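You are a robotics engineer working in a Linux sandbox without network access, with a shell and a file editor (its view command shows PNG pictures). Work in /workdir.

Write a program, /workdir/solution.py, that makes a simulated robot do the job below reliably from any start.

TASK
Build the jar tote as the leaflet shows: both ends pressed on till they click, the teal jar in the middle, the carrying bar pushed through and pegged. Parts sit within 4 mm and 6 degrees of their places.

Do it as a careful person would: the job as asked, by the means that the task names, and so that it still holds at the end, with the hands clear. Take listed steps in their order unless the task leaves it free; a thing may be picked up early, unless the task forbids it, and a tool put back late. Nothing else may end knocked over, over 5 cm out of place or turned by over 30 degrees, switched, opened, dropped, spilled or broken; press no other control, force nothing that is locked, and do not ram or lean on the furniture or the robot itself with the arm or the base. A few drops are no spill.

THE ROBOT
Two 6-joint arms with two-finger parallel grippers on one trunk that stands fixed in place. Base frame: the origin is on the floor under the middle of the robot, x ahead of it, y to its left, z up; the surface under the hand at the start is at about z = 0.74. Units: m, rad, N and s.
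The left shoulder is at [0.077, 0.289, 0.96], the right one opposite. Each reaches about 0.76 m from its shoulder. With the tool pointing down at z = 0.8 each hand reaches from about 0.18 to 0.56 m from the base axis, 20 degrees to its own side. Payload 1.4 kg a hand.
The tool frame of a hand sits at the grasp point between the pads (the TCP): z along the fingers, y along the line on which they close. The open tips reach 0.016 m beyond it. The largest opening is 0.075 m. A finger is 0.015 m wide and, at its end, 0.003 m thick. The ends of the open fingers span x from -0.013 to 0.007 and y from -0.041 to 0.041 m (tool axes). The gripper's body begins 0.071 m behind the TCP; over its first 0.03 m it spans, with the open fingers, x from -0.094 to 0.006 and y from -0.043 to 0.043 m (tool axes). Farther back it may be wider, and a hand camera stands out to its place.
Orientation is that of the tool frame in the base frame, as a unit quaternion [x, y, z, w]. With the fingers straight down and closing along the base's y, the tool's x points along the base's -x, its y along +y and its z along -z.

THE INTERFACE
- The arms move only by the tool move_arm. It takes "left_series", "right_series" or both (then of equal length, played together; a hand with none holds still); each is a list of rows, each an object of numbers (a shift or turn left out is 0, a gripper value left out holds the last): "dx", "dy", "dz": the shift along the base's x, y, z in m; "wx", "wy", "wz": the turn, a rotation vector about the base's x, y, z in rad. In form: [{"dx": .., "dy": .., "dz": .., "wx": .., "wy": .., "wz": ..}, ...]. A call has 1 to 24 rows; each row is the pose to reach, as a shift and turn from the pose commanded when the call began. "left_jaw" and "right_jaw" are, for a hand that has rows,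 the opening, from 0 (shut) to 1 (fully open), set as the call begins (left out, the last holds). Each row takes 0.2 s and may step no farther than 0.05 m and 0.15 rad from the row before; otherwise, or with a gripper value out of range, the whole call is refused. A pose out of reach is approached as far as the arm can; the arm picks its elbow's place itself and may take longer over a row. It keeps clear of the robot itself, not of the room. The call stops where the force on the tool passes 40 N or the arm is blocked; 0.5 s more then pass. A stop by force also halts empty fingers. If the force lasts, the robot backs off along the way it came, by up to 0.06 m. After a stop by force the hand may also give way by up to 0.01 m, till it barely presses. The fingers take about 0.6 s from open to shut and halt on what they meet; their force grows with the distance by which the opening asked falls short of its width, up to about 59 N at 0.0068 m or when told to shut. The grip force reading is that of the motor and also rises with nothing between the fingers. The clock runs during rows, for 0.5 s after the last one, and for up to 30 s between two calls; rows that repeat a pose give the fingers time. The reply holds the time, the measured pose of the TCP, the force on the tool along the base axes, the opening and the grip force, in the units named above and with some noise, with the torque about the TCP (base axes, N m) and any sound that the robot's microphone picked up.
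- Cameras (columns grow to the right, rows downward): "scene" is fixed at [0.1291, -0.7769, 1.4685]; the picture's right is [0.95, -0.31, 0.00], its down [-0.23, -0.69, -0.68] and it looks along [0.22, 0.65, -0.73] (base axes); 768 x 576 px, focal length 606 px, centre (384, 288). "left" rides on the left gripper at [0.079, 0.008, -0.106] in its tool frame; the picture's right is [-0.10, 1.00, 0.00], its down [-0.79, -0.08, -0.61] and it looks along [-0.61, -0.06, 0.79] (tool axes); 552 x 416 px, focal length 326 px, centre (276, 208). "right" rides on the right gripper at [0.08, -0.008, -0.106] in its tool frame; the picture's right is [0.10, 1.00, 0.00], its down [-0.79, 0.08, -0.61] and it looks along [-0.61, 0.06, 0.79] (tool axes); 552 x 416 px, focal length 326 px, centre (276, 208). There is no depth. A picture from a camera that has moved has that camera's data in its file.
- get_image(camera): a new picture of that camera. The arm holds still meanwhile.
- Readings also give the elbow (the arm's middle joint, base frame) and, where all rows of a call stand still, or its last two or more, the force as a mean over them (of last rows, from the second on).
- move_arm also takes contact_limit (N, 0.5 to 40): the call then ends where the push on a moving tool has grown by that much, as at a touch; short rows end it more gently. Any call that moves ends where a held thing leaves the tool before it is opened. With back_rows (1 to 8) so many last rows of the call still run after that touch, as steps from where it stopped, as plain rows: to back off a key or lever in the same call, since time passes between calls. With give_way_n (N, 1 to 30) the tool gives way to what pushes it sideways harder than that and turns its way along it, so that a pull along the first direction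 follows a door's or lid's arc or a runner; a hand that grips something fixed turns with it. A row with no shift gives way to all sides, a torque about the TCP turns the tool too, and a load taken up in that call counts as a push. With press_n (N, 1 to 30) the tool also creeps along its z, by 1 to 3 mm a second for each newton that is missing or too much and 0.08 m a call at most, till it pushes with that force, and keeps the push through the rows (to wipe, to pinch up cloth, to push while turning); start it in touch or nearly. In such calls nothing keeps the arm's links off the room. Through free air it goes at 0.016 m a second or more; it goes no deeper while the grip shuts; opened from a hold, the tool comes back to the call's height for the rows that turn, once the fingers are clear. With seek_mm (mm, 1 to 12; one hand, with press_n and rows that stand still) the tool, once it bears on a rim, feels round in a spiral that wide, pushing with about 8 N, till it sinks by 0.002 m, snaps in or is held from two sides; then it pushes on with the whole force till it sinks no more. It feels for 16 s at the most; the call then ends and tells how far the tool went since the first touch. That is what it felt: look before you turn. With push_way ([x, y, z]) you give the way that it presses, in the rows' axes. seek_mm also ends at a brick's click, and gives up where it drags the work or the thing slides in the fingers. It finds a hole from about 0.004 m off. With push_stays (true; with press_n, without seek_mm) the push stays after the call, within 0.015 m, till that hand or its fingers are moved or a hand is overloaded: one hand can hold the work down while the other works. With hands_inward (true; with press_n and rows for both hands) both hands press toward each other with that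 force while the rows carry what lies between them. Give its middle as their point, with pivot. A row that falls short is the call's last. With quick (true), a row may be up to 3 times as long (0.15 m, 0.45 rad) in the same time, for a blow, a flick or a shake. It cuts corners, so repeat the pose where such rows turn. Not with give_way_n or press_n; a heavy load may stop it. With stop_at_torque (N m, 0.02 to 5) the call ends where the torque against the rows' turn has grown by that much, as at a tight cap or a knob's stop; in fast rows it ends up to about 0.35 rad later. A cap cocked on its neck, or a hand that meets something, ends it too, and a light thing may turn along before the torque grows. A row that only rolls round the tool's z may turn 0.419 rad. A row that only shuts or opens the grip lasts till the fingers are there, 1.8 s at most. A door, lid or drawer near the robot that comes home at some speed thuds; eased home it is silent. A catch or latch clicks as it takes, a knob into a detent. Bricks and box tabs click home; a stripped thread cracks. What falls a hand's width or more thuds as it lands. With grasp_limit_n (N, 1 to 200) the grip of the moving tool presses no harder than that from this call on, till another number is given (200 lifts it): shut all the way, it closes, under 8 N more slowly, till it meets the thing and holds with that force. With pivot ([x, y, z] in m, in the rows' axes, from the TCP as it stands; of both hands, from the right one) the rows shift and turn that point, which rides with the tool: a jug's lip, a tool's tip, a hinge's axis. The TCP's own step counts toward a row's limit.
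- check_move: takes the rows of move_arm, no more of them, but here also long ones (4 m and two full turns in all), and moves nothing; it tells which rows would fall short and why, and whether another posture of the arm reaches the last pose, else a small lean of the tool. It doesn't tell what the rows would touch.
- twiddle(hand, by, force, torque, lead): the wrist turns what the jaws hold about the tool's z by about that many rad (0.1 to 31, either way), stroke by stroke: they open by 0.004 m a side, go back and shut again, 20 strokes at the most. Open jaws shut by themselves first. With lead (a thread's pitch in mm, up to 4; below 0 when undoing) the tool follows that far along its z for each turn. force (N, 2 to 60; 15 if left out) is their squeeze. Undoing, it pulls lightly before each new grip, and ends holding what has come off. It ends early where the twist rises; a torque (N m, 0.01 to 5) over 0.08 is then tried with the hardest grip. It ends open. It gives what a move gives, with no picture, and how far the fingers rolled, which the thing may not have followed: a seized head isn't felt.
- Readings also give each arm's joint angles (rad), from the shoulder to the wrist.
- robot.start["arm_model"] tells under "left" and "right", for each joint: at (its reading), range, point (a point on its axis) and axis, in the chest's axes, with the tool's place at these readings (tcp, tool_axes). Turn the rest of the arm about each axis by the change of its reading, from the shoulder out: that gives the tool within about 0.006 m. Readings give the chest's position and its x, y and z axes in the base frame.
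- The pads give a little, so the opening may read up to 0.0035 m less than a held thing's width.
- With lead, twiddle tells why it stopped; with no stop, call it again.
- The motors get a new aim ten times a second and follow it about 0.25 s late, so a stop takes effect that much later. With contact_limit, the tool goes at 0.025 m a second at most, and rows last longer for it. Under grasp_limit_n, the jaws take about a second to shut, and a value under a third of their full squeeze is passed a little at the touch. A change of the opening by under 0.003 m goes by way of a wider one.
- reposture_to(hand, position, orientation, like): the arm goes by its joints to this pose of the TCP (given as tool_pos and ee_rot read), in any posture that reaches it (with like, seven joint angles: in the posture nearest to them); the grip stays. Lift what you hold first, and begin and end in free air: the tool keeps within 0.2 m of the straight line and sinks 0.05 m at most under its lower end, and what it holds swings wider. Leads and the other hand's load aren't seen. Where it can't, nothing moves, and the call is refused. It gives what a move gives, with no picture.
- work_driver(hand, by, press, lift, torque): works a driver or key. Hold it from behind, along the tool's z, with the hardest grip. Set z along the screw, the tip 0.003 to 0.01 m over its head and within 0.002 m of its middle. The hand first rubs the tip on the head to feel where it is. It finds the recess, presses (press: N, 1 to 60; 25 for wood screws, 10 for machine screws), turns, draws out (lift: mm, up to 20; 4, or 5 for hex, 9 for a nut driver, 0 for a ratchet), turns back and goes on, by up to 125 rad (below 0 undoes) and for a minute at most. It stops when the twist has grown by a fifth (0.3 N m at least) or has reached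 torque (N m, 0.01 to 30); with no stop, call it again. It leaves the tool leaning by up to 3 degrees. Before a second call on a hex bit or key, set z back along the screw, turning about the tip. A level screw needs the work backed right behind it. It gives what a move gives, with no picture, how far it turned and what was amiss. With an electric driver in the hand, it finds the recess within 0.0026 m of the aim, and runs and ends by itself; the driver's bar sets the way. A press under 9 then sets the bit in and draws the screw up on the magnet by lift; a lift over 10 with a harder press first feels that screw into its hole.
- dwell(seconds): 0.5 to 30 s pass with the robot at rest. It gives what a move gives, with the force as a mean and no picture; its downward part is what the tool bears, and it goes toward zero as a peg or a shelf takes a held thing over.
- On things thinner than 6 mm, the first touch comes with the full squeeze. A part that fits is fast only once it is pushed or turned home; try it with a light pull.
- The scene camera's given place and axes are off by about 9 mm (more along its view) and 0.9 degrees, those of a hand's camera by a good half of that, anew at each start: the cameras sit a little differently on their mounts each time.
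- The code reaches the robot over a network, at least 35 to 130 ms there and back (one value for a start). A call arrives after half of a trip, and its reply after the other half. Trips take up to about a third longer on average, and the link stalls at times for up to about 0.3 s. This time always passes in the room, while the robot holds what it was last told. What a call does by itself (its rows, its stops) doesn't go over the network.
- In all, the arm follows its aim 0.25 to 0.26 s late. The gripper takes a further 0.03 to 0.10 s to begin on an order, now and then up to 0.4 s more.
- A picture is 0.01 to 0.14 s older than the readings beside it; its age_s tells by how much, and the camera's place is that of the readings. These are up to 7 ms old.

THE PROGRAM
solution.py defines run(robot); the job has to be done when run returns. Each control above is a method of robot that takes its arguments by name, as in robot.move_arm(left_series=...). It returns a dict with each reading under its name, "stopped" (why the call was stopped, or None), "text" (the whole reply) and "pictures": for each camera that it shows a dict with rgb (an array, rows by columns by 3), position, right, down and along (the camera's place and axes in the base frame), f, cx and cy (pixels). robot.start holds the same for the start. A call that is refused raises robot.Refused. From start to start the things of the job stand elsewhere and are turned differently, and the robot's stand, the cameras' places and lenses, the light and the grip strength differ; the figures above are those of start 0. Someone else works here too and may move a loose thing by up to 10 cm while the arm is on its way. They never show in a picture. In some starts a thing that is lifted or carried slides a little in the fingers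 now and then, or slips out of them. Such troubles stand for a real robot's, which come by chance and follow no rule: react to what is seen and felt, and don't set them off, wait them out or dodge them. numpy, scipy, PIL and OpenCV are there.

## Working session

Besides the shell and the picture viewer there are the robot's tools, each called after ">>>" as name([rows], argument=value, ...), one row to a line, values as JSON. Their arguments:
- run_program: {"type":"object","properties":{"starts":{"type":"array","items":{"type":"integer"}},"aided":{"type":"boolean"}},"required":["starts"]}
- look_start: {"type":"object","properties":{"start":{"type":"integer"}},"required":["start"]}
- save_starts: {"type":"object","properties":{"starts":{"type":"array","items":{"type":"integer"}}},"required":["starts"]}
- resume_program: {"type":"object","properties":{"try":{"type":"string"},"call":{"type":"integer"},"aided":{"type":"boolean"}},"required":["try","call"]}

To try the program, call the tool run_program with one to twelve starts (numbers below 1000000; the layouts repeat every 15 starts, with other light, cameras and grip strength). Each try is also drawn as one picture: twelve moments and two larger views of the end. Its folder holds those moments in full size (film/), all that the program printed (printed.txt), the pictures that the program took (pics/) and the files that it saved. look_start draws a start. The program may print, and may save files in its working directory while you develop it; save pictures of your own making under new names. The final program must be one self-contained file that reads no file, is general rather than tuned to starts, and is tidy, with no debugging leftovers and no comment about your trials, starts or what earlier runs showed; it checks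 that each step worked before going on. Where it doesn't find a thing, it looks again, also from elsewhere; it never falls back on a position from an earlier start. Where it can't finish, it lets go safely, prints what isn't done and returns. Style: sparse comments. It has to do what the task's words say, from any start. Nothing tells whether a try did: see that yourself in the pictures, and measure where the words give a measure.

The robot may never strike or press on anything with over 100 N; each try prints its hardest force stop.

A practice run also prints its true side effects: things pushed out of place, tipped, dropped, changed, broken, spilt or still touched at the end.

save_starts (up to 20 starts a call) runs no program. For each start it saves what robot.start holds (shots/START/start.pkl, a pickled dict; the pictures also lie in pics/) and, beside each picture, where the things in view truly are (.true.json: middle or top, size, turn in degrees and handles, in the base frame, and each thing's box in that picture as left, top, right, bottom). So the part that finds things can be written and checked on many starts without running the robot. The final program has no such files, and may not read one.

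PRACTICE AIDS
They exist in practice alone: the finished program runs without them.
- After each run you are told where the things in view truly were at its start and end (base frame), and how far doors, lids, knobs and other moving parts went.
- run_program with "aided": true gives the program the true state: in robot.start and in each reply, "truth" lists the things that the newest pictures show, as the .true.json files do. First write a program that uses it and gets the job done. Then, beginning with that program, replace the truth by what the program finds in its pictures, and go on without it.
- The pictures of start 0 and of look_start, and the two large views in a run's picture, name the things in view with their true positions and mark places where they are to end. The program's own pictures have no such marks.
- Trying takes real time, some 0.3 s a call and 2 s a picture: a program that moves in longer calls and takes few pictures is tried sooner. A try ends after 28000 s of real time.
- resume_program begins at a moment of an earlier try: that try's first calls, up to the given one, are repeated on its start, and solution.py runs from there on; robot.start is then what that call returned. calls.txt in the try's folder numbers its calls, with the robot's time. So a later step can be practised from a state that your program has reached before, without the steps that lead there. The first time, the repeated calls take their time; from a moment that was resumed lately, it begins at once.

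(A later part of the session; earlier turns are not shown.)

```bash
cd /workdir; sed -n 1,480p solution.py
```

```text
"""Builds the jar tote: ends, slats, jars, carrying bar and pegs, each steered by the cameras."""
import functools
import itertools
from collections import namedtuple

import cv2
import numpy as np
from scipy.sparse.csgraph import dijkstra
from scipy.spatial import ConvexHull, KDTree
from scipy.spatial.distance import cdist
from scipy.spatial.transform import Rotation

MM = 0.001
DEG = np.pi / 180
TABLE = 0.74
HANDS = ("left", "right")
EX, EY, EZ = np.eye(3)


class Trouble(Exception):
    """A step did not work out; the job goes on from what can be seen."""


# ---------------------------------------------------------------- poses

def unit(v):
    v = np.asarray(v, float)
    return v / np.maximum(np.linalg.norm(v, axis=-1, keepdims=True), 1e-12)


def skew(v):
    return np.array([[0, -v[2], v[1]], [v[2], 0, -v[0]], [-v[1], v[0], 0]])


def rot(w):
    angle = float(np.sqrt(np.dot(w, w)))
    if angle < 1e-9:
        return np.eye(3) + skew(w)
    k = skew(w) / angle
    return np.eye(3) + np.sin(angle) * k + (1 - np.cos(angle)) * k @ k


def rotvec(R):
    v = 0.5 * np.array([R[2, 1] - R[1, 2], R[0, 2] - R[2, 0], R[1, 0] - R[0, 1]])
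    sine, cosine = np.sqrt(v @ v), 0.5 * (R[0, 0] + R[1, 1] + R[2, 2] - 1)
    if cosine < -0.95:
        return Rotation.from_matrix(R).as_rotvec()
    return v if sine < 1e-9 else v * np.arctan2(sine, cosine) / sine


def pose(p=(0, 0, 0), R=None):
    T = np.eye(4)
    T[:3, 3] = p
    if R is not None:
        T[:3, :3] = R
    return T


def flat(x, y, z, yaw):
    return pose((x, y, z), rot(EZ * yaw))


def inv(T):
    return pose(-T[:3, :3].T @ T[:3, 3], T[:3, :3].T)


def carry(T, points):
    return np.asarray(points) @ T[:3, :3].T + T[:3, 3]


def screw(twist):
    return pose(twist[:3] + skew(twist[3:]) @ twist[:3] / 2, rot(twist[3:]))


def unscrew(T):
    w = rotvec(T[:3, :3])
    return np.concatenate([np.linalg.solve(np.eye(3) + skew(w) / 2, T[:3, 3]), w])


def shifted(T, by):
    return pose(T[:3, 3] + by, T[:3, :3])


def turned(T, w, about=None):
    about = T[:3, 3] if about is None else about
    R = rot(w)
    return pose(about + R @ (T[:3, 3] - about), R @ T[:3, :3])


def gap(A, B):
    """Shift and turn from pose A to pose B, along the axes of their common frame."""
    return np.concatenate([B[:3, 3] - A[:3, 3], rotvec(B[:3, :3] @ A[:3, :3].T)])


def stepped(T, step):
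    return pose(T[:3, 3] + step[:3], rot(step[3:]) @ T[:3, :3])


def adjoint(T):
    A = np.zeros((6, 6))
    A[:3, :3] = A[3:, 3:] = T[:3, :3]
    A[:3, 3:] = skew(T[:3, 3]) @ T[:3, :3]
    return A


def yaw_of(v):
    return np.arctan2(v[1], v[0])


def wrap(angle, period=2 * np.pi):
    return (angle + period / 2) % period - period / 2


def norm(v):
    return np.linalg.norm(v, axis=-1)


# ---------------------------------------------------------------- kinematics

JOINTS = [0, 1, 3, 4, 5, 6]
HOME = np.array([0, 0, 1, 1, 1, 0]) * np.pi / 2
AXES = np.array([EZ, EY, EY, EY, EX, EZ])


def swing(axis, point, angles):
    k = skew(axis)
    angles = np.asarray(angles)[..., None, None]
    T = np.zeros(angles.shape[:-2] + (4, 4))
    T[..., :3, :3] = np.eye(3) + np.sin(angles) * k + (1 - np.cos(angles)) * (k @ k)
    T[..., :3, 3] = point - T[..., :3, :3] @ point
    T[..., 3, 3] = 1
    return T


class Chain:
    """One arm's joints, counted from the posture with the upper arm up and the tool down."""

    def __init__(self, start, hand):
        model = start["arm_model"][hand]
        chest = pose(start["chest position"], np.transpose(start["chest axes"]))
        at = np.array(model["at"])[JOINTS]
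        self.first = chest @ pose(model["tcp"], Rotation.from_matrix(np.transpose(model["tool_axes"])).as_matrix())
        moved, points, sense = np.eye(4), [], []
        for i, j in enumerate(JOINTS):
            axis, point = chest[:3, :3] @ unit(model["axis"][j]), carry(chest, model["point"][j])
            points.append(carry(moved, point))
            sense.append(np.sign(moved[:3, :3] @ axis @ AXES[i]))
            moved = moved @ swing(axis, point, HOME[i] - at[i])
        self.points = np.array(points)
        self.points[:, 1] = points[0][1]
        self.points[4:] = (points[5][0], points[0][1], points[4][2])
        self.home = pose((moved @ self.first)[:3, 3], np.diag([-1.0, 1.0, -1.0]))
        self.wrist = carry(inv(self.home), self.points[4])
        ends = (np.array(model["range"])[JOINTS].T - HOME) * sense
        self.low, self.high = ends.min(0), ends.max(0)

    def links(self, q):
        frames = [swing(AXES[0], self.points[0], q[..., 0])]
        for i in range(1, 6):
            frames.append(frames[-1] @ swing(AXES[i], self.points[i], q[..., i]))
        return np.stack(frames, -3)

    def tool(self, q):
        return self.links(q)[..., 5, :, :] @ self.home

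    def twists(self, q):
        """Each joint's motion as shift and turn about the base origin, one column a joint."""
        frames = self.links(q)
        axes = np.einsum("...jab,jb->...ja", frames[..., :3, :3], AXES)
        points = np.einsum("...jab,jb->...ja", frames[..., :3, :3], self.points) + frames[..., :3, 3]
        return np.concatenate([np.cross(points, axes), axes], -1).swapaxes(-1, -2)

    def weight(self, q, load=0.0):
        """Gravity torque on each joint."""
        frames, twists, p = self.links(q), self.twists(q), self.points
        lumps = [(1, 1.2, (p[1] + p[2]) / 2), (2, 1.0, (p[2] + p[3]) / 2), (3, 0.45, p[4] + 0.04 * EX),
                 (4, 0.4, p[4] - 0.035 * EZ), (5, 0.6, p[4] - 0.076 * EZ), (5, load, self.home[:3, 3])]
        torque = np.zeros(q.shape)
        for link, mass, point in lumps:
            at = frames[..., link, :3, :3] @ point + frames[..., link, :3, 3]
            rise = twists[..., 2, :] + twists[..., 3, :] * at[..., 1:2] - twists[..., 4, :] * at[..., :1]
            torque[..., :link + 1] -= 9.81 * mass * rise[..., :link + 1]
        return torque

    def solve(self, T):
        """Joint angles for tool poses, NaN where the arm is too short."""
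        planar = (self.points - self.points[0]) @ np.array([1, 0, 1j])
        upper, fore, hand = np.diff(planar[1:5])
        wrist = T[..., :3, :3] @ self.wrist + T[..., :3, 3] - self.points[0]
        turn = np.arctan2(wrist[..., 1], wrist[..., 0])
        R = swing(EZ, np.zeros(3), -turn)[..., :3, :3] @ T[..., :3, :3] @ self.home[:3, :3].T
        pitch = np.arctan2(R[..., 0, 2], R[..., 2, 2])
        span = norm(wrist[..., :2]) + 1j * wrist[..., 2] - planar[1] - hand * np.exp(-1j * pitch)
        cosine = (abs(span) ** 2 - abs(upper) ** 2 - abs(fore) ** 2) / (2 * abs(upper * fore))
        bend = np.arccos(np.clip(cosine, -1, 1))
        elbow = bend + np.angle(fore / upper)
        shoulder = np.angle((upper + fore * np.exp(-1j * elbow)) / span)
        q = np.stack([turn, shoulder, elbow, wrap(pitch - shoulder - elbow), -np.arcsin(np.clip(R[..., 1, 2], -1, 1)),
                      np.arctan2(R[..., 1, 0], R[..., 1, 1])], -1)
        return np.where((abs(cosine) < 1)[..., None], q, np.nan)


# ---------------------------------------------------------------- shapes, drawn in millimetres

GREEN, DARK, LIGHT, WHITE, GREY, TEAL, BLACK, OTHER = range(8)


def circle(radius, z, x=0.0, y=0.0, sides=24):
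    a = np.arange(sides) * 2 * np.pi / sides
    return np.c_[x + radius * np.cos(a), y + radius * np.sin(a), np.full(sides, z)]


def oblong(x0, x1, y0, y1, z):
    return [(x0, y0, z), (x1, y0, z), (x1, y1, z), (x0, y1, z)]


def mirrored(half):
    return half + [(-y, z) for y, z in half[::-1]]


class Shape:
    """Edges to match in pictures, and convex lumps that hide things and stand in the way."""

    def __init__(self):
        self.edges, self.lumps = [], []

    def loft(self, rings, paint, solid=True, bevel=0):
        """A skin over rings that run anticlockwise round its axis; clockwise ones make a hole."""
        rings = np.array(rings, float) * MM
        ahead = np.roll(rings, -1, 1)
        sides = unit(np.cross((ahead - rings)[:-1] + (ahead - rings)[1:], np.diff(rings, axis=0)))
        cap = np.broadcast_to(unit(rings[-1].mean(0) - rings[0].mean(0)), rings[:1].shape)
        faces = np.concatenate([-cap, sides, cap])
        for a, b, left, right in ((rings, ahead, faces[:-1], faces[1:]),
                                  (rings[:-1], rings[1:], np.roll(sides, 1, 1), sides)):
            for row in np.concatenate([a, b, left, right], -1).reshape(-1, 12):
                self.edges.append(np.r_[row, paint, bevel * MM])
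        if solid:
            step = 2 if rings.shape[1] > 12 else 1
            self.lumps += [(np.r_[a[::step], b[::step]], paint) for a, b in zip(rings, rings[1:])]
        return self

    def box(self, x0, x1, y0, y1, z0, z1, paint, bevel=0):
        return self.loft([oblong(x0, x1, y0, y1, z) for z in (z0, z1)], paint, bevel=bevel)

    def lathe(self, profile, paint, x=0.0, y=0.0, sides=24):
        return self.loft([circle(r, z, x, y, sides) for r, z in profile], paint)

    def bore(self, radius, z0, z1, paint, x=0.0, y=0.0):
        return self.loft([circle(radius, z, x, y)[::-1] for z in (z0, z1)], paint, solid=False)

    def plate(self, outline, half, paint, solid=True):
        return self.loft([[(x, y, z) for y, z in outline] for x in (-half, half)], paint, solid)

    def join(self, other, shift):
        self.edges += [row + np.r_[shift, shift, np.zeros(8)] for row in other.edges]
        self.lumps += [(points + shift, paint) for points, paint in other.lumps]
        return self

    def done(self, spacing=0.005):
        edges = np.array(self.edges)
        pieces = np.ceil(norm(edges[:, 3:6] - edges[:, :3]) / 0.012).astype(int)
        self.group = np.repeat(np.arange(len(edges)), pieces)
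        edges = edges[self.group]
        self.step = (edges[:, 3:6] - edges[:, :3]) / pieces[self.group, None]
        self.start = edges[:, :3] + self.step * np.concatenate([np.arange(n) for n in pieces])[:, None]
        self.left, self.right, self.paint = edges[:, 6:9], edges[:, 9:12], edges[:, 12].astype(int)
        self.sharp, self.bevel = (self.left * self.right).sum(1) < 0.6, edges[:, 13]
        hulls = [ConvexHull(points) for points, _ in self.lumps]
        planes = [np.unique(np.round(hull.equations, 6), axis=0) for hull in hulls]
        most = max(map(len, planes))
        self.planes = np.array([np.r_[p, np.repeat(p[:1], most - len(p), 0)] for p in planes])
        self.corners = np.unique(np.concatenate([points for points, _ in self.lumps]), axis=0)
        self.low, self.high = self.corners.min(0), self.corners.max(0)
        self.middle, self.radius = (self.low + self.high) / 2, norm(self.high - self.low) / 2
        self.bounds = np.c_[np.r_[np.eye(3), -np.eye(3)], np.r_[-self.high, self.low]][None]
        self.sprinkle(hulls, spacing)
        return self

    def sprinkle(self, hulls, spacing):
        rng, dots = np.random.default_rng(0), []
        for hull, (_, paint) in zip(hulls, self.lumps):
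            corners = hull.points[hull.simplices]
            area = norm(np.cross(corners[:, 1] - corners[:, 0], corners[:, 2] - corners[:, 0]))
            face = rng.choice(len(area), int(hull.area / spacing ** 2) + 1, p=area / area.sum())
            points = np.einsum("nc,ncd->nd", rng.dirichlet([1, 1, 1], len(face)), corners[face])
            dots.append(np.c_[points, hull.equations[face, :3], np.full(len(face), paint)])
        dots = rng.permutation(np.concatenate(dots))
        dots = dots[self.distance(dots[:, :3] + 0.2 * MM * dots[:, 3:6]) > 0]
        self.dots, self.normals, self.dot_paint = dots[:, :3], dots[:, 3:6], dots[:, 6].astype(int)
        cloud = np.r_[self.corners, self.dots]
        self.tree, self.spacing = KDTree(cloud), spacing
        chosen, apart = [], norm(cloud - self.middle)
        for _ in range(48):
            chosen.append(cloud[apart.argmax()])
            apart = np.minimum(apart, norm(cloud - chosen[-1]))
        self.probes = np.array(chosen)

    def distance(self, points):
        planes = self.planes.reshape(-1, 4)
        return (points @ planes[:, :3].T + planes[:, 3]).reshape(-1, *self.planes.shape[:2]).max(2).min(1)

    def apart(self, points):
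        """The distance, truer off edges and corners than the planes alone give it."""
        planes = self.distance(points)
        rounded = np.sqrt(np.maximum(self.tree.query(points)[0] ** 2 - 2 * self.spacing ** 2, 0))
        return np.where(planes > 0, np.maximum(planes, rounded), planes)

    def hides(self, eye, points, grow):
        hidden = np.ones(len(points), bool)
        for planes in (self.bounds, self.planes):
            outside = planes[..., :3] @ eye + planes[..., 3] - grow
            rate = ((points[hidden] - eye) @ planes.reshape(-1, 4)[:, :3].T).reshape(-1, *outside.shape) + 1e-12
            t = -outside / rate
            hidden[hidden] = (np.where(rate < 0, t, 0).max(2) < np.where(rate > 0, t, 1).min(2)).any(1)
            if not hidden.any():
                break
        return hidden


class Cluster:
    """Shapes, each at its place, that are matched in pictures as one."""

    def __init__(self, members):
        self.members = [(shape, inv(T)) for shape, T in members]
        for name in ("start", "dots", "probes"):
            setattr(self, name, np.concatenate([carry(T, getattr(shape, name)) for shape, T in members]))
        for name in ("step", "left", "right", "normals"):
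            setattr(self, name, np.concatenate([getattr(shape, name) @ T[:3, :3].T for shape, T in members]))
        for name in ("paint", "sharp", "bevel", "dot_paint"):
            setattr(self, name, np.concatenate([getattr(shape, name) for shape, _ in members]))
        self.group = np.concatenate([shape.group + 600 * i for i, (shape, _) in enumerate(members)])
        mixed = np.random.default_rng(0).permutation(len(self.dots))[:4000]
        self.dots, self.normals, self.dot_paint = self.dots[mixed], self.normals[mixed], self.dot_paint[mixed]
        self.middle = (self.probes.min(0) + self.probes.max(0)) / 2
        self.radius = norm(self.probes - self.middle).max() + 0.005

    def hides(self, eye, points, grow):
        hidden = np.zeros(len(points), bool)
        for shape, back in self.members:
            if not hidden.all():
                hidden[~hidden] = shape.hides(carry(back, eye), carry(back, points[~hidden]), grow)
        return hidden


SEATS = {"end": np.array([(-35, 0, 7.5), (35, 0, 7.5)]) * MM, "peg": np.array([(0, -27, 6), (0, 27, 6)]) * MM}


def floor_shape():
    floor = Shape().box(-130, 130, -55, 55, 0, 12, DARK, 1.4).box(-101, 101, -33, 33, 12, 17.5, LIGHT)
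    for x in (-68, 0, 68):
        floor.bore(26.4, 12, 17.5, LIGHT, x)
    for x, y in itertools.product((-115, 115), (-20, 20)):
        floor.lathe([(2.9, 12), (2.9, 22), (1, 23)], LIGHT, x, y, 12)
    return floor


def end_shape():
    post = [(55, 0), (55, 71.8), (48, 71.8), (46.7, 69.3), (46.7, 14)]
    body, head = [(39.45, 14), (39.45, 67.5), (21.9, 124.5)], [(21.9, 163), (14.2, 171)]
    cheek = [(8.9, 137.2), (21.9, 137.2), (21.9, 155), (8.9, 155)]
    end = Shape().plate(mirrored(post + body + head), 7.9, WHITE, solid=False)
    end.plate(mirrored([(-8.9, 137.2), (-8.9, 155)]), 7.9, WHITE, solid=False)
    middles = [(55, 0), (55, 14)], body, [(21.9, 124.5), (21.9, 137.2)], [(21.9, 155)] + head
    for outline in [*map(mirrored, middles), post, cheek, np.multiply(post, (-1, 1)), np.multiply(cheek, (-1, 1))]:
        end.lumps += Shape().plate(outline, 7.9, WHITE).lumps
    return end


def slat_shape():
    slat = Shape().box(-105.9, 105.9, -5.9, 5.9, 0, 28, GREY, 0.5)
    return slat.box(-127, -105.9, -2.95, 2.95, 0, 28, LIGHT).box(105.9, 127, -2.95, 2.95, 0, 28, LIGHT)


def bar_shape():
    """The holes are countersunk, so their rims show below the bar's faces."""
    bar = Shape().box(-147, 147, -7.9, 7.9, -7.9, 7.9, DARK, 1)
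    bar.bore(3.5, -7.4, 7.4, DARK, -132).bore(3.5, -7.4, 7.4, DARK, 132)
    bar.lumps = [Shape().box(x0, x1, -7.9, 7.9, -z, z, DARK).lumps[0]
                 for x0, x1, z in ((-147, -137, 7.9), (-137, 137, 7.4), (-127, 127, 7.9), (137, 147, 7.9))]
    return bar


def peg_shape():
    shank = [(2.13, 0), (2.88, 0.9), (2.88, 21.7)]
    head = [(6.9, 21.7), (6.9, 29.6), (5.27, 33.9), (6.9, 39.2), (6.9, 50.55), (5.5, 52.2)]
    return Shape().lathe(shank, DARK, sides=16).lathe(head, DARK, sides=16)


def jar_shape(paint):
    jar = Shape().lathe([(19.7, 0), (25, 4.1), (25, 40), (20.6, 48.5)], paint, sides=32)
    return jar.lathe([(21.35, 49), (21.35, 60)], GREY, sides=32)


def stand_shape():
    stand = Shape().box(-65, 65, -65, 65, 0, 7.5, LIGHT)
    for x in (-55.8, -26.2, 14.2, 43.8):
        stand.box(x, x + 12, -65, 65, 7.5, 36, LIGHT)
    return stand


def block_shape():
    block = Shape().box(-22.5, 22.5, -50, 50, 0, 28, LIGHT, 0.7)
    return block.bore(4.3, 6, 28, LIGHT, y=-27).bore(4.3, 6, 28, LIGHT, y=27)


def make_shapes():
    shapes = {"floor": floor_shape(), "end": end_shape(), "slat": slat_shape(), "bar": bar_shape(),
              "peg": peg_shape(), "stand": stand_shape(), "block": block_shape(),
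              "full stand": stand_shape().join(end_shape(), SEATS["end"][0]).join(end_shape(), SEATS["end"][1]),
              "jar": jar_shape(WHITE), "teal jar": jar_shape(TEAL)}
    return {kind: shape.done(0.002 if kind == "peg" else 0.005) for kind, shape in shapes.items()}


SHAPES = make_shapes()

# A finger's cross sections: back and front in the tool's x, inner and outer face, height along the tool's z.
FINGER = np.array([(-66, 7.4, 3.5, 22.8, -48), (-27.9, 7.2, 0.7, 7.5, -10.8), (-5.5, 7.1, 0.1, 2.8, 16)])
PALM = Shape().box(-95, 7, -64, 64, -92, -48, BLACK).done(0.03)


def fingers(opening):
    """Both fingers at an opening in millimetres."""
    half, shape = opening / 2, Shape()
    shape.loft([oblong(x0, x1, half + y0, half + y1, z) for x0, x1, y0, y1, z in FINGER], BLACK)
    shape.loft([oblong(x0, x1, -half - y1, -half - y0, z) for x0, x1, y0, y1, z in FINGER], BLACK)
    return shape.done(0.008)


@functools.lru_cache(maxsize=64)
def hand_balls(opening):
    """Balls, as centre and radius in the tool's frame, that fill a hand; the fingers' come last."""
    half = opening / 2
    balls = [(85, 0, -118, 22)] + [(x, 0, -126, 11) for x in (55, 35, 15, -5)]
    balls += [(-44, 0, z, 31) for z in (-105, -135, -165)] + [(-80, 0, -100, 19)]
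    balls += [(x, y, -72, 19) for x in (-78, -44, -10) for y in (-32, 0, 32)]
    balls += [(x, y, -55, 11) for x in np.linspace(-86, -2, 5) for y in (-half - 17, half + 17)]
    for z, count in ((13.5, 2), (5, 3), (-4, 3), (-14, 3), (-26, 3), (-40, 3)):
        back, front, inner, outer = (np.interp(z, FINGER[:, 4], column) for column in FINGER.T[:4])
        radius = max(2.5, (outer - inner) / 2)
        for x, side in itertools.product(np.linspace(back + radius, front - radius, count), (-1, 1)):
            balls.append((x, side * (half + outer - radius), z, radius))
    return np.array(balls) * MM


FINGER_BALLS = 34


# ---------------------------------------------------------------- pictures

# Log colours are mixed into a magenta-green tone, a blue-orange tone and a brightness.
TONES = np.array([[1, -1.75, 0.75], [-0.75, -0.25, 1], [0, 1, 0]], np.float32)
# Each paint's tones against the table's, then how far they stray.
PAINTS = np.array([(0, 0, -0.1, 0.07, 0.09, 1.6), (0.37, -0.35, -0.6, 0.11, 0.22, 1.0),
                   (0.2, -0.43, -0.1, 0.09, 0.22, 1.1), (0.22, -0.03, 0.4, 0.12, 0.2, 0.9),
                   (0.24, 0, -0.1, 0.1, 0.17, 0.9), (-0.35, 0.45, -0.4, 0.2, 0.25, 1.2),
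                   (0.26, 0.08, -0.9, 0.1, 0.17, 0.8)], np.float32)
# Being too dark counts less against a paint than being too bright.
SHADOW = 0.6
GRID = np.dstack(np.meshgrid(np.arange(0.2, 0.9, 0.01), np.arange(-0.7, 0.75, 0.01), TABLE))


def likeness(tones, paint):
    miss = (tones - PAINTS[paint, :3]) / PAINTS[paint, 3:]
    shade = np.maximum(miss[..., 2], -SHADOW * miss[..., 2])
    return 1 / (1 + (miss[..., 0] ** 2 + miss[..., 1] ** 2 + shade ** 2) ** 3)


def camera_pose(picture):
    axes = np.c_[picture["right"], picture["down"], picture["along"]]
    return pose(picture["position"], Rotation.from_matrix(axes).as_matrix())


class Lens:
    """Sees shapes, given in the camera's frame, past the solids and balls that stand in the way."""

    def __init__(self, picture):
        self.f = picture["f"]
        self.centre = np.array([picture["cx"], picture["cy"]]) - 0.5
```

```bash
cd /workdir; awk 'length>130 {print NR": "length": "$0}' solution.py; grep -n "HANDS" solution.py; sed -n 480,800p solution.py
```

```text
1656: 139:             if merit < -ease * (2.5 if askew == 0.25 else 1) or len(world.all(kind)) == STOCK.get(kind) or self.taken(trial, world.things):
1675: 134:             vague = unsure(world.belief.spread(thing, floor), carry(inv(floor.pose()) @ thing.pose(), thing.shape.probes[:2]), 0 * EZ)
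2323: 133:             path = [arm.straight(self.tool(a), self.tool(b), max(0.002, norm(gap(a, b)[:3]) / 10)) for a, b in zip(steps, steps[1:])]
2451: 135:             meetings = [costs[i].min() + (own[:, None] + crowding(thing, grasps[i].hold, grasps[i].width, others)).min() for i in able]
16:HANDS = ("left", "right")
1130:        self.arms = [Arm(robot, hand, self.belief) for hand in HANDS]
        self.centre = np.array([picture["cx"], picture["cy"]]) - 0.5
        self.size = np.array(picture["rgb"].shape[1::-1])

    def project(self, X):
        return X[..., :2] * (self.f / np.maximum(X[..., 2:], 1e-3)) + self.centre

    def rays(self, u):
        return np.c_[(u - self.centre) / self.f, np.ones(len(u))]

    def frames(self, X, border=4):
        u = self.project(X)
        return (X[..., 2] > 0.03) & (u > border).all(-1) & (u < self.size - 1 - border).all(-1)

    def sees(self, X, blockers):
        solids, balls = blockers
        seen = self.frames(X)
        for shape, T, grow in solids:
            if seen.any():
                back = inv(T)
                seen[seen] = ~shape.hides(back[:3, 3], carry(back, X[seen]), grow)
        if len(balls) and seen.any():
            depth = norm(X[seen])[:, None]
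            along = np.clip(X[seen] / depth @ balls[:, :3].T, 0, depth)
            closest = along ** 2 - 2 * along * (X[seen] / depth @ balls[:, :3].T) + norm(balls[:, :3]) ** 2
            seen[seen] = (closest > balls[:, 3] ** 2).all(1)
        return seen

    def outline(self, shape, T, blockers, spacing=3.0):
        """Points along the visible edges, with the way that leads outward in the picture."""
        sight = inv(T)[:3, 3] - shape.start
        left, right = (sight * shape.left).sum(1) > 0, (sight * shape.right).sum(1) > 0
        a, d = carry(T, shape.start), shape.step @ T[:3, :3].T
        shown = ((left != right) | (shape.sharp & left)) & self.frames(a + d / 2, -30)
        length = np.minimum(norm(self.project(a + d) - self.project(a)), 80) * shown
        count = np.diff(np.floor(np.cumsum(np.r_[0, length]) / spacing)).astype(int)
        edge = np.repeat(np.arange(len(count)), count)
        share = (np.arange(len(edge)) - np.repeat(np.cumsum(count) - count, count) + 0.5) / count[edge]
        points = shape.start[edge] + share[:, None] * shape.step[edge]
        seen = self.sees(carry(T, points), (blockers[0] + [(shape, T, -0.3 * MM)], blockers[1]))
        edge, points = edge[seen], points[seen]
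        across, rim, bevel = unit(np.cross(a[edge], d[edge])), (left != right)[edge], shape.bevel[edge]
        outward = shape.left[edge] + shape.right[edge]
        across *= np.where((across @ T[:3, :3] * outward).sum(1) < 0, -1, 1)[:, None]
        bulge = np.where(rim[:, None], across @ T[:3, :3], unit(outward))
        points += bevel[:, None] * (bulge - outward)
        return Outline(points, unit(across[:, :2]), shape.paint[edge], rim, shape.group[edge], bevel)

    def whole(self, shape, T):
        """How many rim points a shape would have with nothing in the way and no frame."""
        sight = inv(T)[:3, 3] - shape.start
        rim = ((sight * shape.left).sum(1) > 0) != ((sight * shape.right).sum(1) > 0)
        rim[rim] = ~shape.hides(inv(T)[:3, 3], (shape.start + shape.step / 2)[rim], -0.3 * MM)
        ends = self.project(carry(T, np.array([shape.start, shape.start + shape.step])[:, rim]))
        return norm(ends[1] - ends[0]).sum() / 3 + 1

    def slopes(self, outline, T):
        """How far each point moves along its normal, in pixels, for a twist of the shape."""
        X = carry(T, outline.points)
        way = np.c_[outline.normal, -(outline.normal * X[:, :2]).sum(1) / X[:, 2]] * self.f / X[:, 2:]
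        return np.c_[way, np.cross(X, way)]

    def trust(self, outline, T):
        """One over each point's variance; the points of one edge share part of their error."""
        vague = 0.08 * MM + outline.bevel * np.where(outline.rim, 0.05, 0.5)
        shared = np.hypot(0.15, vague * self.f / carry(T, outline.points)[:, 2])
        crowd = np.bincount(outline.group)[outline.group]
        return np.where(outline.rim, 1, 0.4) / (0.4 ** 2 + crowd * shared ** 2)

    def evidence(self, outline, T, shares, misses=0):
        """The information on the shape's twist, and the pull on it. Light and blur may swell the whole rim a little."""
        slopes, trust = np.c_[self.slopes(outline, T), outline.rim], self.trust(outline, T)
        information, pull = slopes.T * (trust * shares) @ slopes, slopes.T @ (trust * misses)
        swell = np.hypot(0.25, 0.05 * MM * self.f / carry(T, outline.points)[:, 2].mean())
        lever = information[:6, 6] / (information[6, 6] + swell ** -2)
        return information[:6, :6] - np.outer(lever, information[6, :6]), pull[:6] - lever * pull[6]


Outline = namedtuple("Outline", "points normal paint rim group bevel")
Sighting = namedtuple("Sighting", "pose information pull support colour count", defaults=(0, 0, 0, 0, 0))


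def tones_of(rgb):
    return cv2.transform(cv2.log(rgb + 8), TONES)


def table_tone(picture):
    """The tones of the table, which is the greenest wide thing in the middle of the work area."""
    lens, X = Lens(picture), carry(inv(camera_pose(picture)), GRID[35:105, 4:36])
    columns, rows = lens.project(X[lens.frames(X)]).astype(int).T
    tones = tones_of(cv2.blur(picture["rgb"].astype(np.float32), (3, 3)))[rows, columns]
    return np.median(tones[tones[:, 0] < np.percentile(tones[:, 0], 15) + 0.07], 0)


class View(Lens):
    def __init__(self, picture, table):
        super().__init__(picture)
        self.rgb = cv2.GaussianBlur(picture["rgb"].astype(np.float32), (0, 0), 0.6)
        self.tones = tones_of(self.rgb) - table
        sample = self.tones[::4, ::4].reshape(-1, 3)
        green = (abs(sample) < (0.07, 0.12, 1)).all(1)
        if green.mean() > 0.1:
            self.tones -= np.clip(np.median(sample[green], 0), (-0.03, -0.03, -0.3), (0.03, 0.03, 0.3))
        self.covered = np.zeros(self.size[::-1], np.uint8)
        self.maps = {}

    def sample(self, image, u):
        flat_u = u.reshape(len(u), -1, 2).astype(np.float32)
        found = cv2.remap(image, flat_u, None, cv2.INTER_LINEAR, borderMode=cv2.BORDER_REPLICATE)
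        return found.reshape(u.shape[:-1] + image.shape[2:])

    def silhouette(self, solids, balls=np.zeros((0, 4)), margin=2):
        mask = np.zeros(self.size[::-1], np.uint8)
        for shape, T, _ in solids:
            for points, _ in shape.lumps:
                X = carry(T, points)
                if X[:, 2].min() > 0.015:
                    cv2.fillConvexPoly(mask, cv2.convexHull(self.project(X).astype(np.int32)), 1)
        for ball in balls[balls[:, 2] > 1.2 * balls[:, 3]]:
            radius = self.f * ball[3] * norm(ball[:3]) / ball[2] ** 2
            cv2.circle(mask, tuple(int(c) for c in self.project(ball[:3])), int(radius), 1, -1)
        return cv2.dilate(mask, np.ones((2 * margin + 1, 2 * margin + 1)))

    def paint_map(self, paint, blur):
        """Half-size map of a paint; what the robot covers, and the frame, count as undecided."""
        if (paint, blur) not in self.maps:
            if blur:
                found = cv2.GaussianBlur(self.paint_map(paint, 0), (0, 0), blur / 2)
            else:
                found = np.where(self.covered[::2, ::2], np.float32(0.3), likeness(self.tones[::2, ::2], paint))
            found[[0, -1]] = found[:, [0, -1]] = 0.3
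            self.maps[paint, blur] = found
        return self.maps[paint, blur]

    def painted(self, u, paints, blur):
        """How well each pixel place shows the paint of its column."""
        shown = np.zeros(u.shape[:2], np.float32)
        for paint in np.unique(paints):
            shown[:, paints == paint] = self.sample(self.paint_map(paint, blur), u[:, paints == paint] / 2)
        return shown

    def faces(self, shape, T, blockers, most=250):
        X = carry(T, shape.dots)
        front = np.nonzero((shape.normals @ T[:3, :3].T * X).sum(1) < -0.2 * norm(X))[0]
        front = front[self.frames(X[front])][:most]
        return front[self.sees(X[front], (blockers[0] + [(shape, T, -0.3 * MM)], blockers[1]))]

    def search(self, shape, T, spread, blockers, rng):
        """The pose within the spread that best fills the shape with its paints and no more."""
        root = np.linalg.cholesky(spread + 1e-12 * np.eye(6))
        mean, scatter, first = np.zeros(6), 1.5 * np.eye(6), T
        for blur, tries in ((8, 600), (8, 250), (4, 200), (4, 200), (2, 150), (2, 150), (1, 150)):
            if blur != 1 and tries != 250:
                outline, faces = self.outline(shape, T, blockers, 5), self.faces(shape, T, blockers, 60)
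                rim = rng.permutation(np.nonzero(outline.rim)[0])[:90]
                if len(rim) < 6 or len(faces) < 3:
                    return T
                X = carry(first, np.r_[outline.points[rim], shape.dots[faces]])
                normal, paints = outline.normal[rim], outline.paint[rim]
            draws = mean + rng.standard_normal((tries, 6)) @ np.linalg.cholesky(scatter).T
            v, w = np.hsplit(draws @ root.T, 2)
            u = self.project(X @ Rotation.from_rotvec(w).as_matrix().transpose(0, 2, 1)
                             + (v + np.cross(w, v) / 2)[:, None])
            edge, off = u[:, :len(rim)], (1 + 0.6 * blur) * normal
            score = (self.painted(u[:, len(rim):], shape.dot_paint[faces], blur).mean(1) - 0.002 * (draws ** 2).sum(1)
                     + (self.painted(edge - off, paints, blur) - 1.5 * self.painted(edge + off, paints, blur)).mean(1))
            best = draws[np.argsort(-score)[:16]]
            mean, scatter = best[:6].mean(0), 1.3 * np.cov(best.T) + 0.15 * scatter
            T = screw(root @ mean) @ first
        return T

    def edges(self, u, outline, reach):
        """The three likeliest edges along each point's normal: their offsets and weights."""
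        offsets = np.arange(-reach - 2, reach + 2.1, 0.5)
        line = u[:, None] + offsets[:, None] * outline.normal[:, None]
        aside = outline.normal[:, None, ::-1] * (1, -1)
        profile = sum(self.sample(self.rgb, line + k * aside) for k in (-1, 0, 1)) / 3
        slope = norm(profile[:, 5:-3] - profile[:, 3:-5])
        contrast = slope / (profile[:, 4:-4].mean(2) + 40)
        alike = likeness(self.sample(self.tones, line), outline.paint[:, None])
        inner, outer = alike[:, :-8], alike[:, 8:]
        fitting = np.where(outline.rim[:, None], inner * (1 - 0.5 * outer), inner * outer)
        weight = np.clip((contrast - 0.015) / 0.06, 0, 1) * (0.25 + 0.75 * fitting)
        before, peak, after = slope[:, :-2], slope[:, 1:-1], slope[:, 2:]
        weight = weight[:, 1:-1] * (peak > before) * (peak >= after)
        exact = offsets[5:-5] + 0.25 * (before - after) / np.minimum(before - 2 * peak + after, -1e-6)
        best = np.argsort(-weight, 1)[:, :3]
        return np.take_along_axis(exact, best, 1), np.take_along_axis(weight, best, 1)

    def align(self, shape, T, expected, spread, blockers):
        """Lays the shape's edges on the picture's, starting from T."""
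        for reach, widths in ((5, (2.5, 2, 1.5, 1.2, 1)), (2.5, (0.9, 0.7, 0.7, 0.6))):
            outline = self.outline(shape, T, blockers)
            if outline.rim.sum() < 8:
                return Sighting(T)
            u = self.project(carry(T, outline.points))
            offsets, weights = self.edges(u, outline, reach)
            for width in widths:
                misses = offsets - ((self.project(carry(T, outline.points)) - u) * outline.normal).sum(1)[:, None]
                odds = weights * np.exp(-0.5 * (misses / width) ** 2)
                share = odds / (odds.sum(1, keepdims=True) + 0.12)
                information, pull = self.evidence(outline, T, share.sum(1), (share * misses).sum(1))
                step = np.linalg.solve(np.eye(6) + spread @ information, spread @ pull - unscrew(T @ inv(expected)))
                T = screw(step) @ T
        faces = self.faces(shape, T, blockers)
        colour = 0.5
        if len(faces) > 5:
            paints = shape.dot_paint[faces]
            alike = likeness(self.sample(self.tones, self.project(carry(T, shape.dots[faces]))), paints)
            counts = np.bincount(paints)
            colour = np.exp(np.average(np.log((np.bincount(paints, alike) + 0.5) / (counts + 1)), weights=counts ** 0.5))
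        support = share.sum(1)[outline.rim].mean() / 0.85
        return Sighting(T, information, pull - information @ step, support, colour, outline.rim.sum())

    def find(self, shape, expected, spread, blockers, rng, within=None):
        """The best fit within the spread; within says that it is known to so many pixels."""
        outline = self.outline(shape, expected, blockers, 8)
        if outline.rim.sum() < 4:
            return Sighting(expected)
        slopes = self.slopes(outline, expected)
        squares = slopes.T @ slopes / len(slopes)
        scope = spread if within is None else np.linalg.solve(np.eye(6) + spread @ squares / within ** 2, spread)
        found = self.align(shape, expected, expected, spread, blockers)
        if np.trace(squares @ scope) > 2 ** 2:
            start = self.search(shape, expected, (scope + scope.T) / 2, blockers, rng)
            other = self.align(shape, start, expected, spread, blockers)
            if other.support + other.colour > found.support + found.colour and other.count > 0.5 * found.count:
                found = other
        return found

    def guesses(self, shape, rest, eye, seeds, rng):
        """Places on the table, best first, where a shape lying at rest would show as the seed pixels do."""
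        upward = np.nonzero(shape.normals @ rest[2, :3] > -0.5)[0]
        kinds, counts = np.unique(shape.dot_paint[upward], return_counts=True)
        weights = counts ** 0.5 / (counts ** 0.5).sum()
        some = np.concatenate([upward[shape.dot_paint[upward] == paint][:int(56 * weight)]
                               for paint, weight in zip(kinds, weights)])
        dots, normals, paints = carry(rest, shape.dots[some]), shape.normals[some] @ rest[:3, :3].T, shape.dot_paint[some]
        groups = paints[:, None] == kinds
        corners = carry(rest, shape.corners)
        low, high = corners.min(0), corners.max(0)
        shares = np.linspace(low, high, 6)
        halo = np.array([(x, y, 0, way) for y, way in ((low[1], -1), (high[1], 1)) for x in shares[:, 0]]
                        + [(x, y, way, 0) for x, way in ((low[0], -1), (high[0], 1)) for y in shares[1::3, 1]])
        outward = halo[:, 2:] @ (1, 1j)
        halo = halo[:, :2] @ (1, 1j) + 0.006 * outward
        back, overhead, half = inv(eye), eye[0, 3] + 1j * eye[1, 3], seeds[::2, ::2].astype(np.float32)

        def pixels(xy, z):
            return self.project(carry(back, np.dstack([xy.real, xy.imag, np.broadcast_to(TABLE + z, xy.shape)])))

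        def showing(u, wanted, blur, otherwise):
            known = 1 - self.sample(half, u / 2)
            return self.painted(u, wanted, blur) * (1 - known) + otherwise * known

        def rate(at, yaw, blur, lenience):
            turn = np.exp(1j * yaw)[:, None]
            xy, ring = at[:, None] + turn * (dots[:, :2] @ (1, 1j)), at[:, None] + turn * halo
            facing = (((overhead - xy) * (turn * (normals[:, :2] @ (1, 1j))).conj()).real
                      + (eye[2, 3] - TABLE - dots[:, 2]) * normals[:, 2]) > 0.15 * abs(overhead - xy)
            behind = ((ring - overhead) * (turn * outward).conj()).real > 0
            shown = (showing(pixels(xy, dots[:, 2]), paints, blur, 0.25) * facing) @ groups
            inside = (((shown + 0.1) / (1.0 * facing @ groups + 0.3) + lenience) ** weights).prod(1) - lenience
            around = showing(pixels(ring, min(high[2], 0.06) * behind), np.full(len(halo), GREEN), blur, 0.5)
            return inside * (0.4 + around.mean(1))

        at = yaw = np.zeros(0)
        for paint in np.unique(paints[dots[:, 2] < low[2] + 0.045]):
            odds = (self.paint_map(paint, 2) ** 2 * half).ravel().astype(float)
            if odds.sum() > 4:
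                count = int((4000 if shape.radius > 0.05 else 1200) * np.mean(paints == paint))
                rows, columns = np.divmod(rng.choice(len(odds), count, p=odds / odds.sum()), half.shape[1])
                rays = self.rays(2.0 * np.c_[columns, rows]) @ eye[:3, :3].T
                dot, turn = rng.choice(dots[paints == paint], count), rng.uniform(-np.pi, np.pi, count)
                spot = overhead + rays[:, :2] @ (1, 1j) * (TABLE + dot[:, 2] - eye[2, 3]) / rays[:, 2]
                at, yaw = np.r_[at, spot - np.exp(1j * turn) * (dot[:, :2] @ (1, 1j))], np.r_[yaw, turn]
        if not len(at):
            return []
        for blur, step, most in ((4, 0.1, 24), (4, 0.06, 24), (2, 0.04, 12), (2, 0.02, 10), (2, 0, 10)):
            score, best = rate(at, yaw, blur, 2 * step), []
            while len(best) < most and score.max() > 0.12:
                best.append(score.argmax())
                score[abs(at - at[best[-1]]) + 0.3 * shape.radius * abs(wrap(yaw - yaw[best[-1]], np.pi)) < 0.025] = 0
            if not best or not step:
                return [flat(at[i].real, at[i].imag, TABLE, yaw[i]) @ rest for i in best]
            jolt = rng.normal(size=(3, 50, len(best))) * step * (np.arange(50) > 0)[:, None]
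            sizes = high - low + 0.04
            at = (at[best] + np.exp(1j * yaw[best]) * (jolt[0] * sizes[0] + 1j * jolt[1] * sizes[1])).ravel()
            yaw = (yaw[best] + jolt[2] * 0.08 / shape.radius).ravel()


# ---------------------------------------------------------------- what is believed, and how surely

def doubt(shift, turn):
    """Six standard deviations from millimetres and degrees."""
    return np.r_[np.broadcast_to(shift, 3) * MM, np.broadcast_to(turn, 3) * DEG]


def pose_of(member):
    """None stands for the table, whose frame is the base frame."""
    return np.eye(4) if member is None else member.pose()


class Belief:
    """One Kalman filter over the errors of both arms, their cameras and all things."""

    def __init__(self):
        self.P = np.zeros((0, 0))
        self.members = []

    def join(self, member, sigma):
        member.slot = np.arange(len(sigma)) + len(self.P)
        self.P = np.pad(self.P, (0, len(sigma)))
        self.members.append(member)
        self.loosen(member.slot, sigma)

    def leave(self, member):
        self.members.remove(member)
        self.P = np.delete(np.delete(self.P, member.slot, 0), member.slot, 1)
        for each in self.members:
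            each.slot = each.slot - len(member.slot) * (each.slot > member.slot[0])
```

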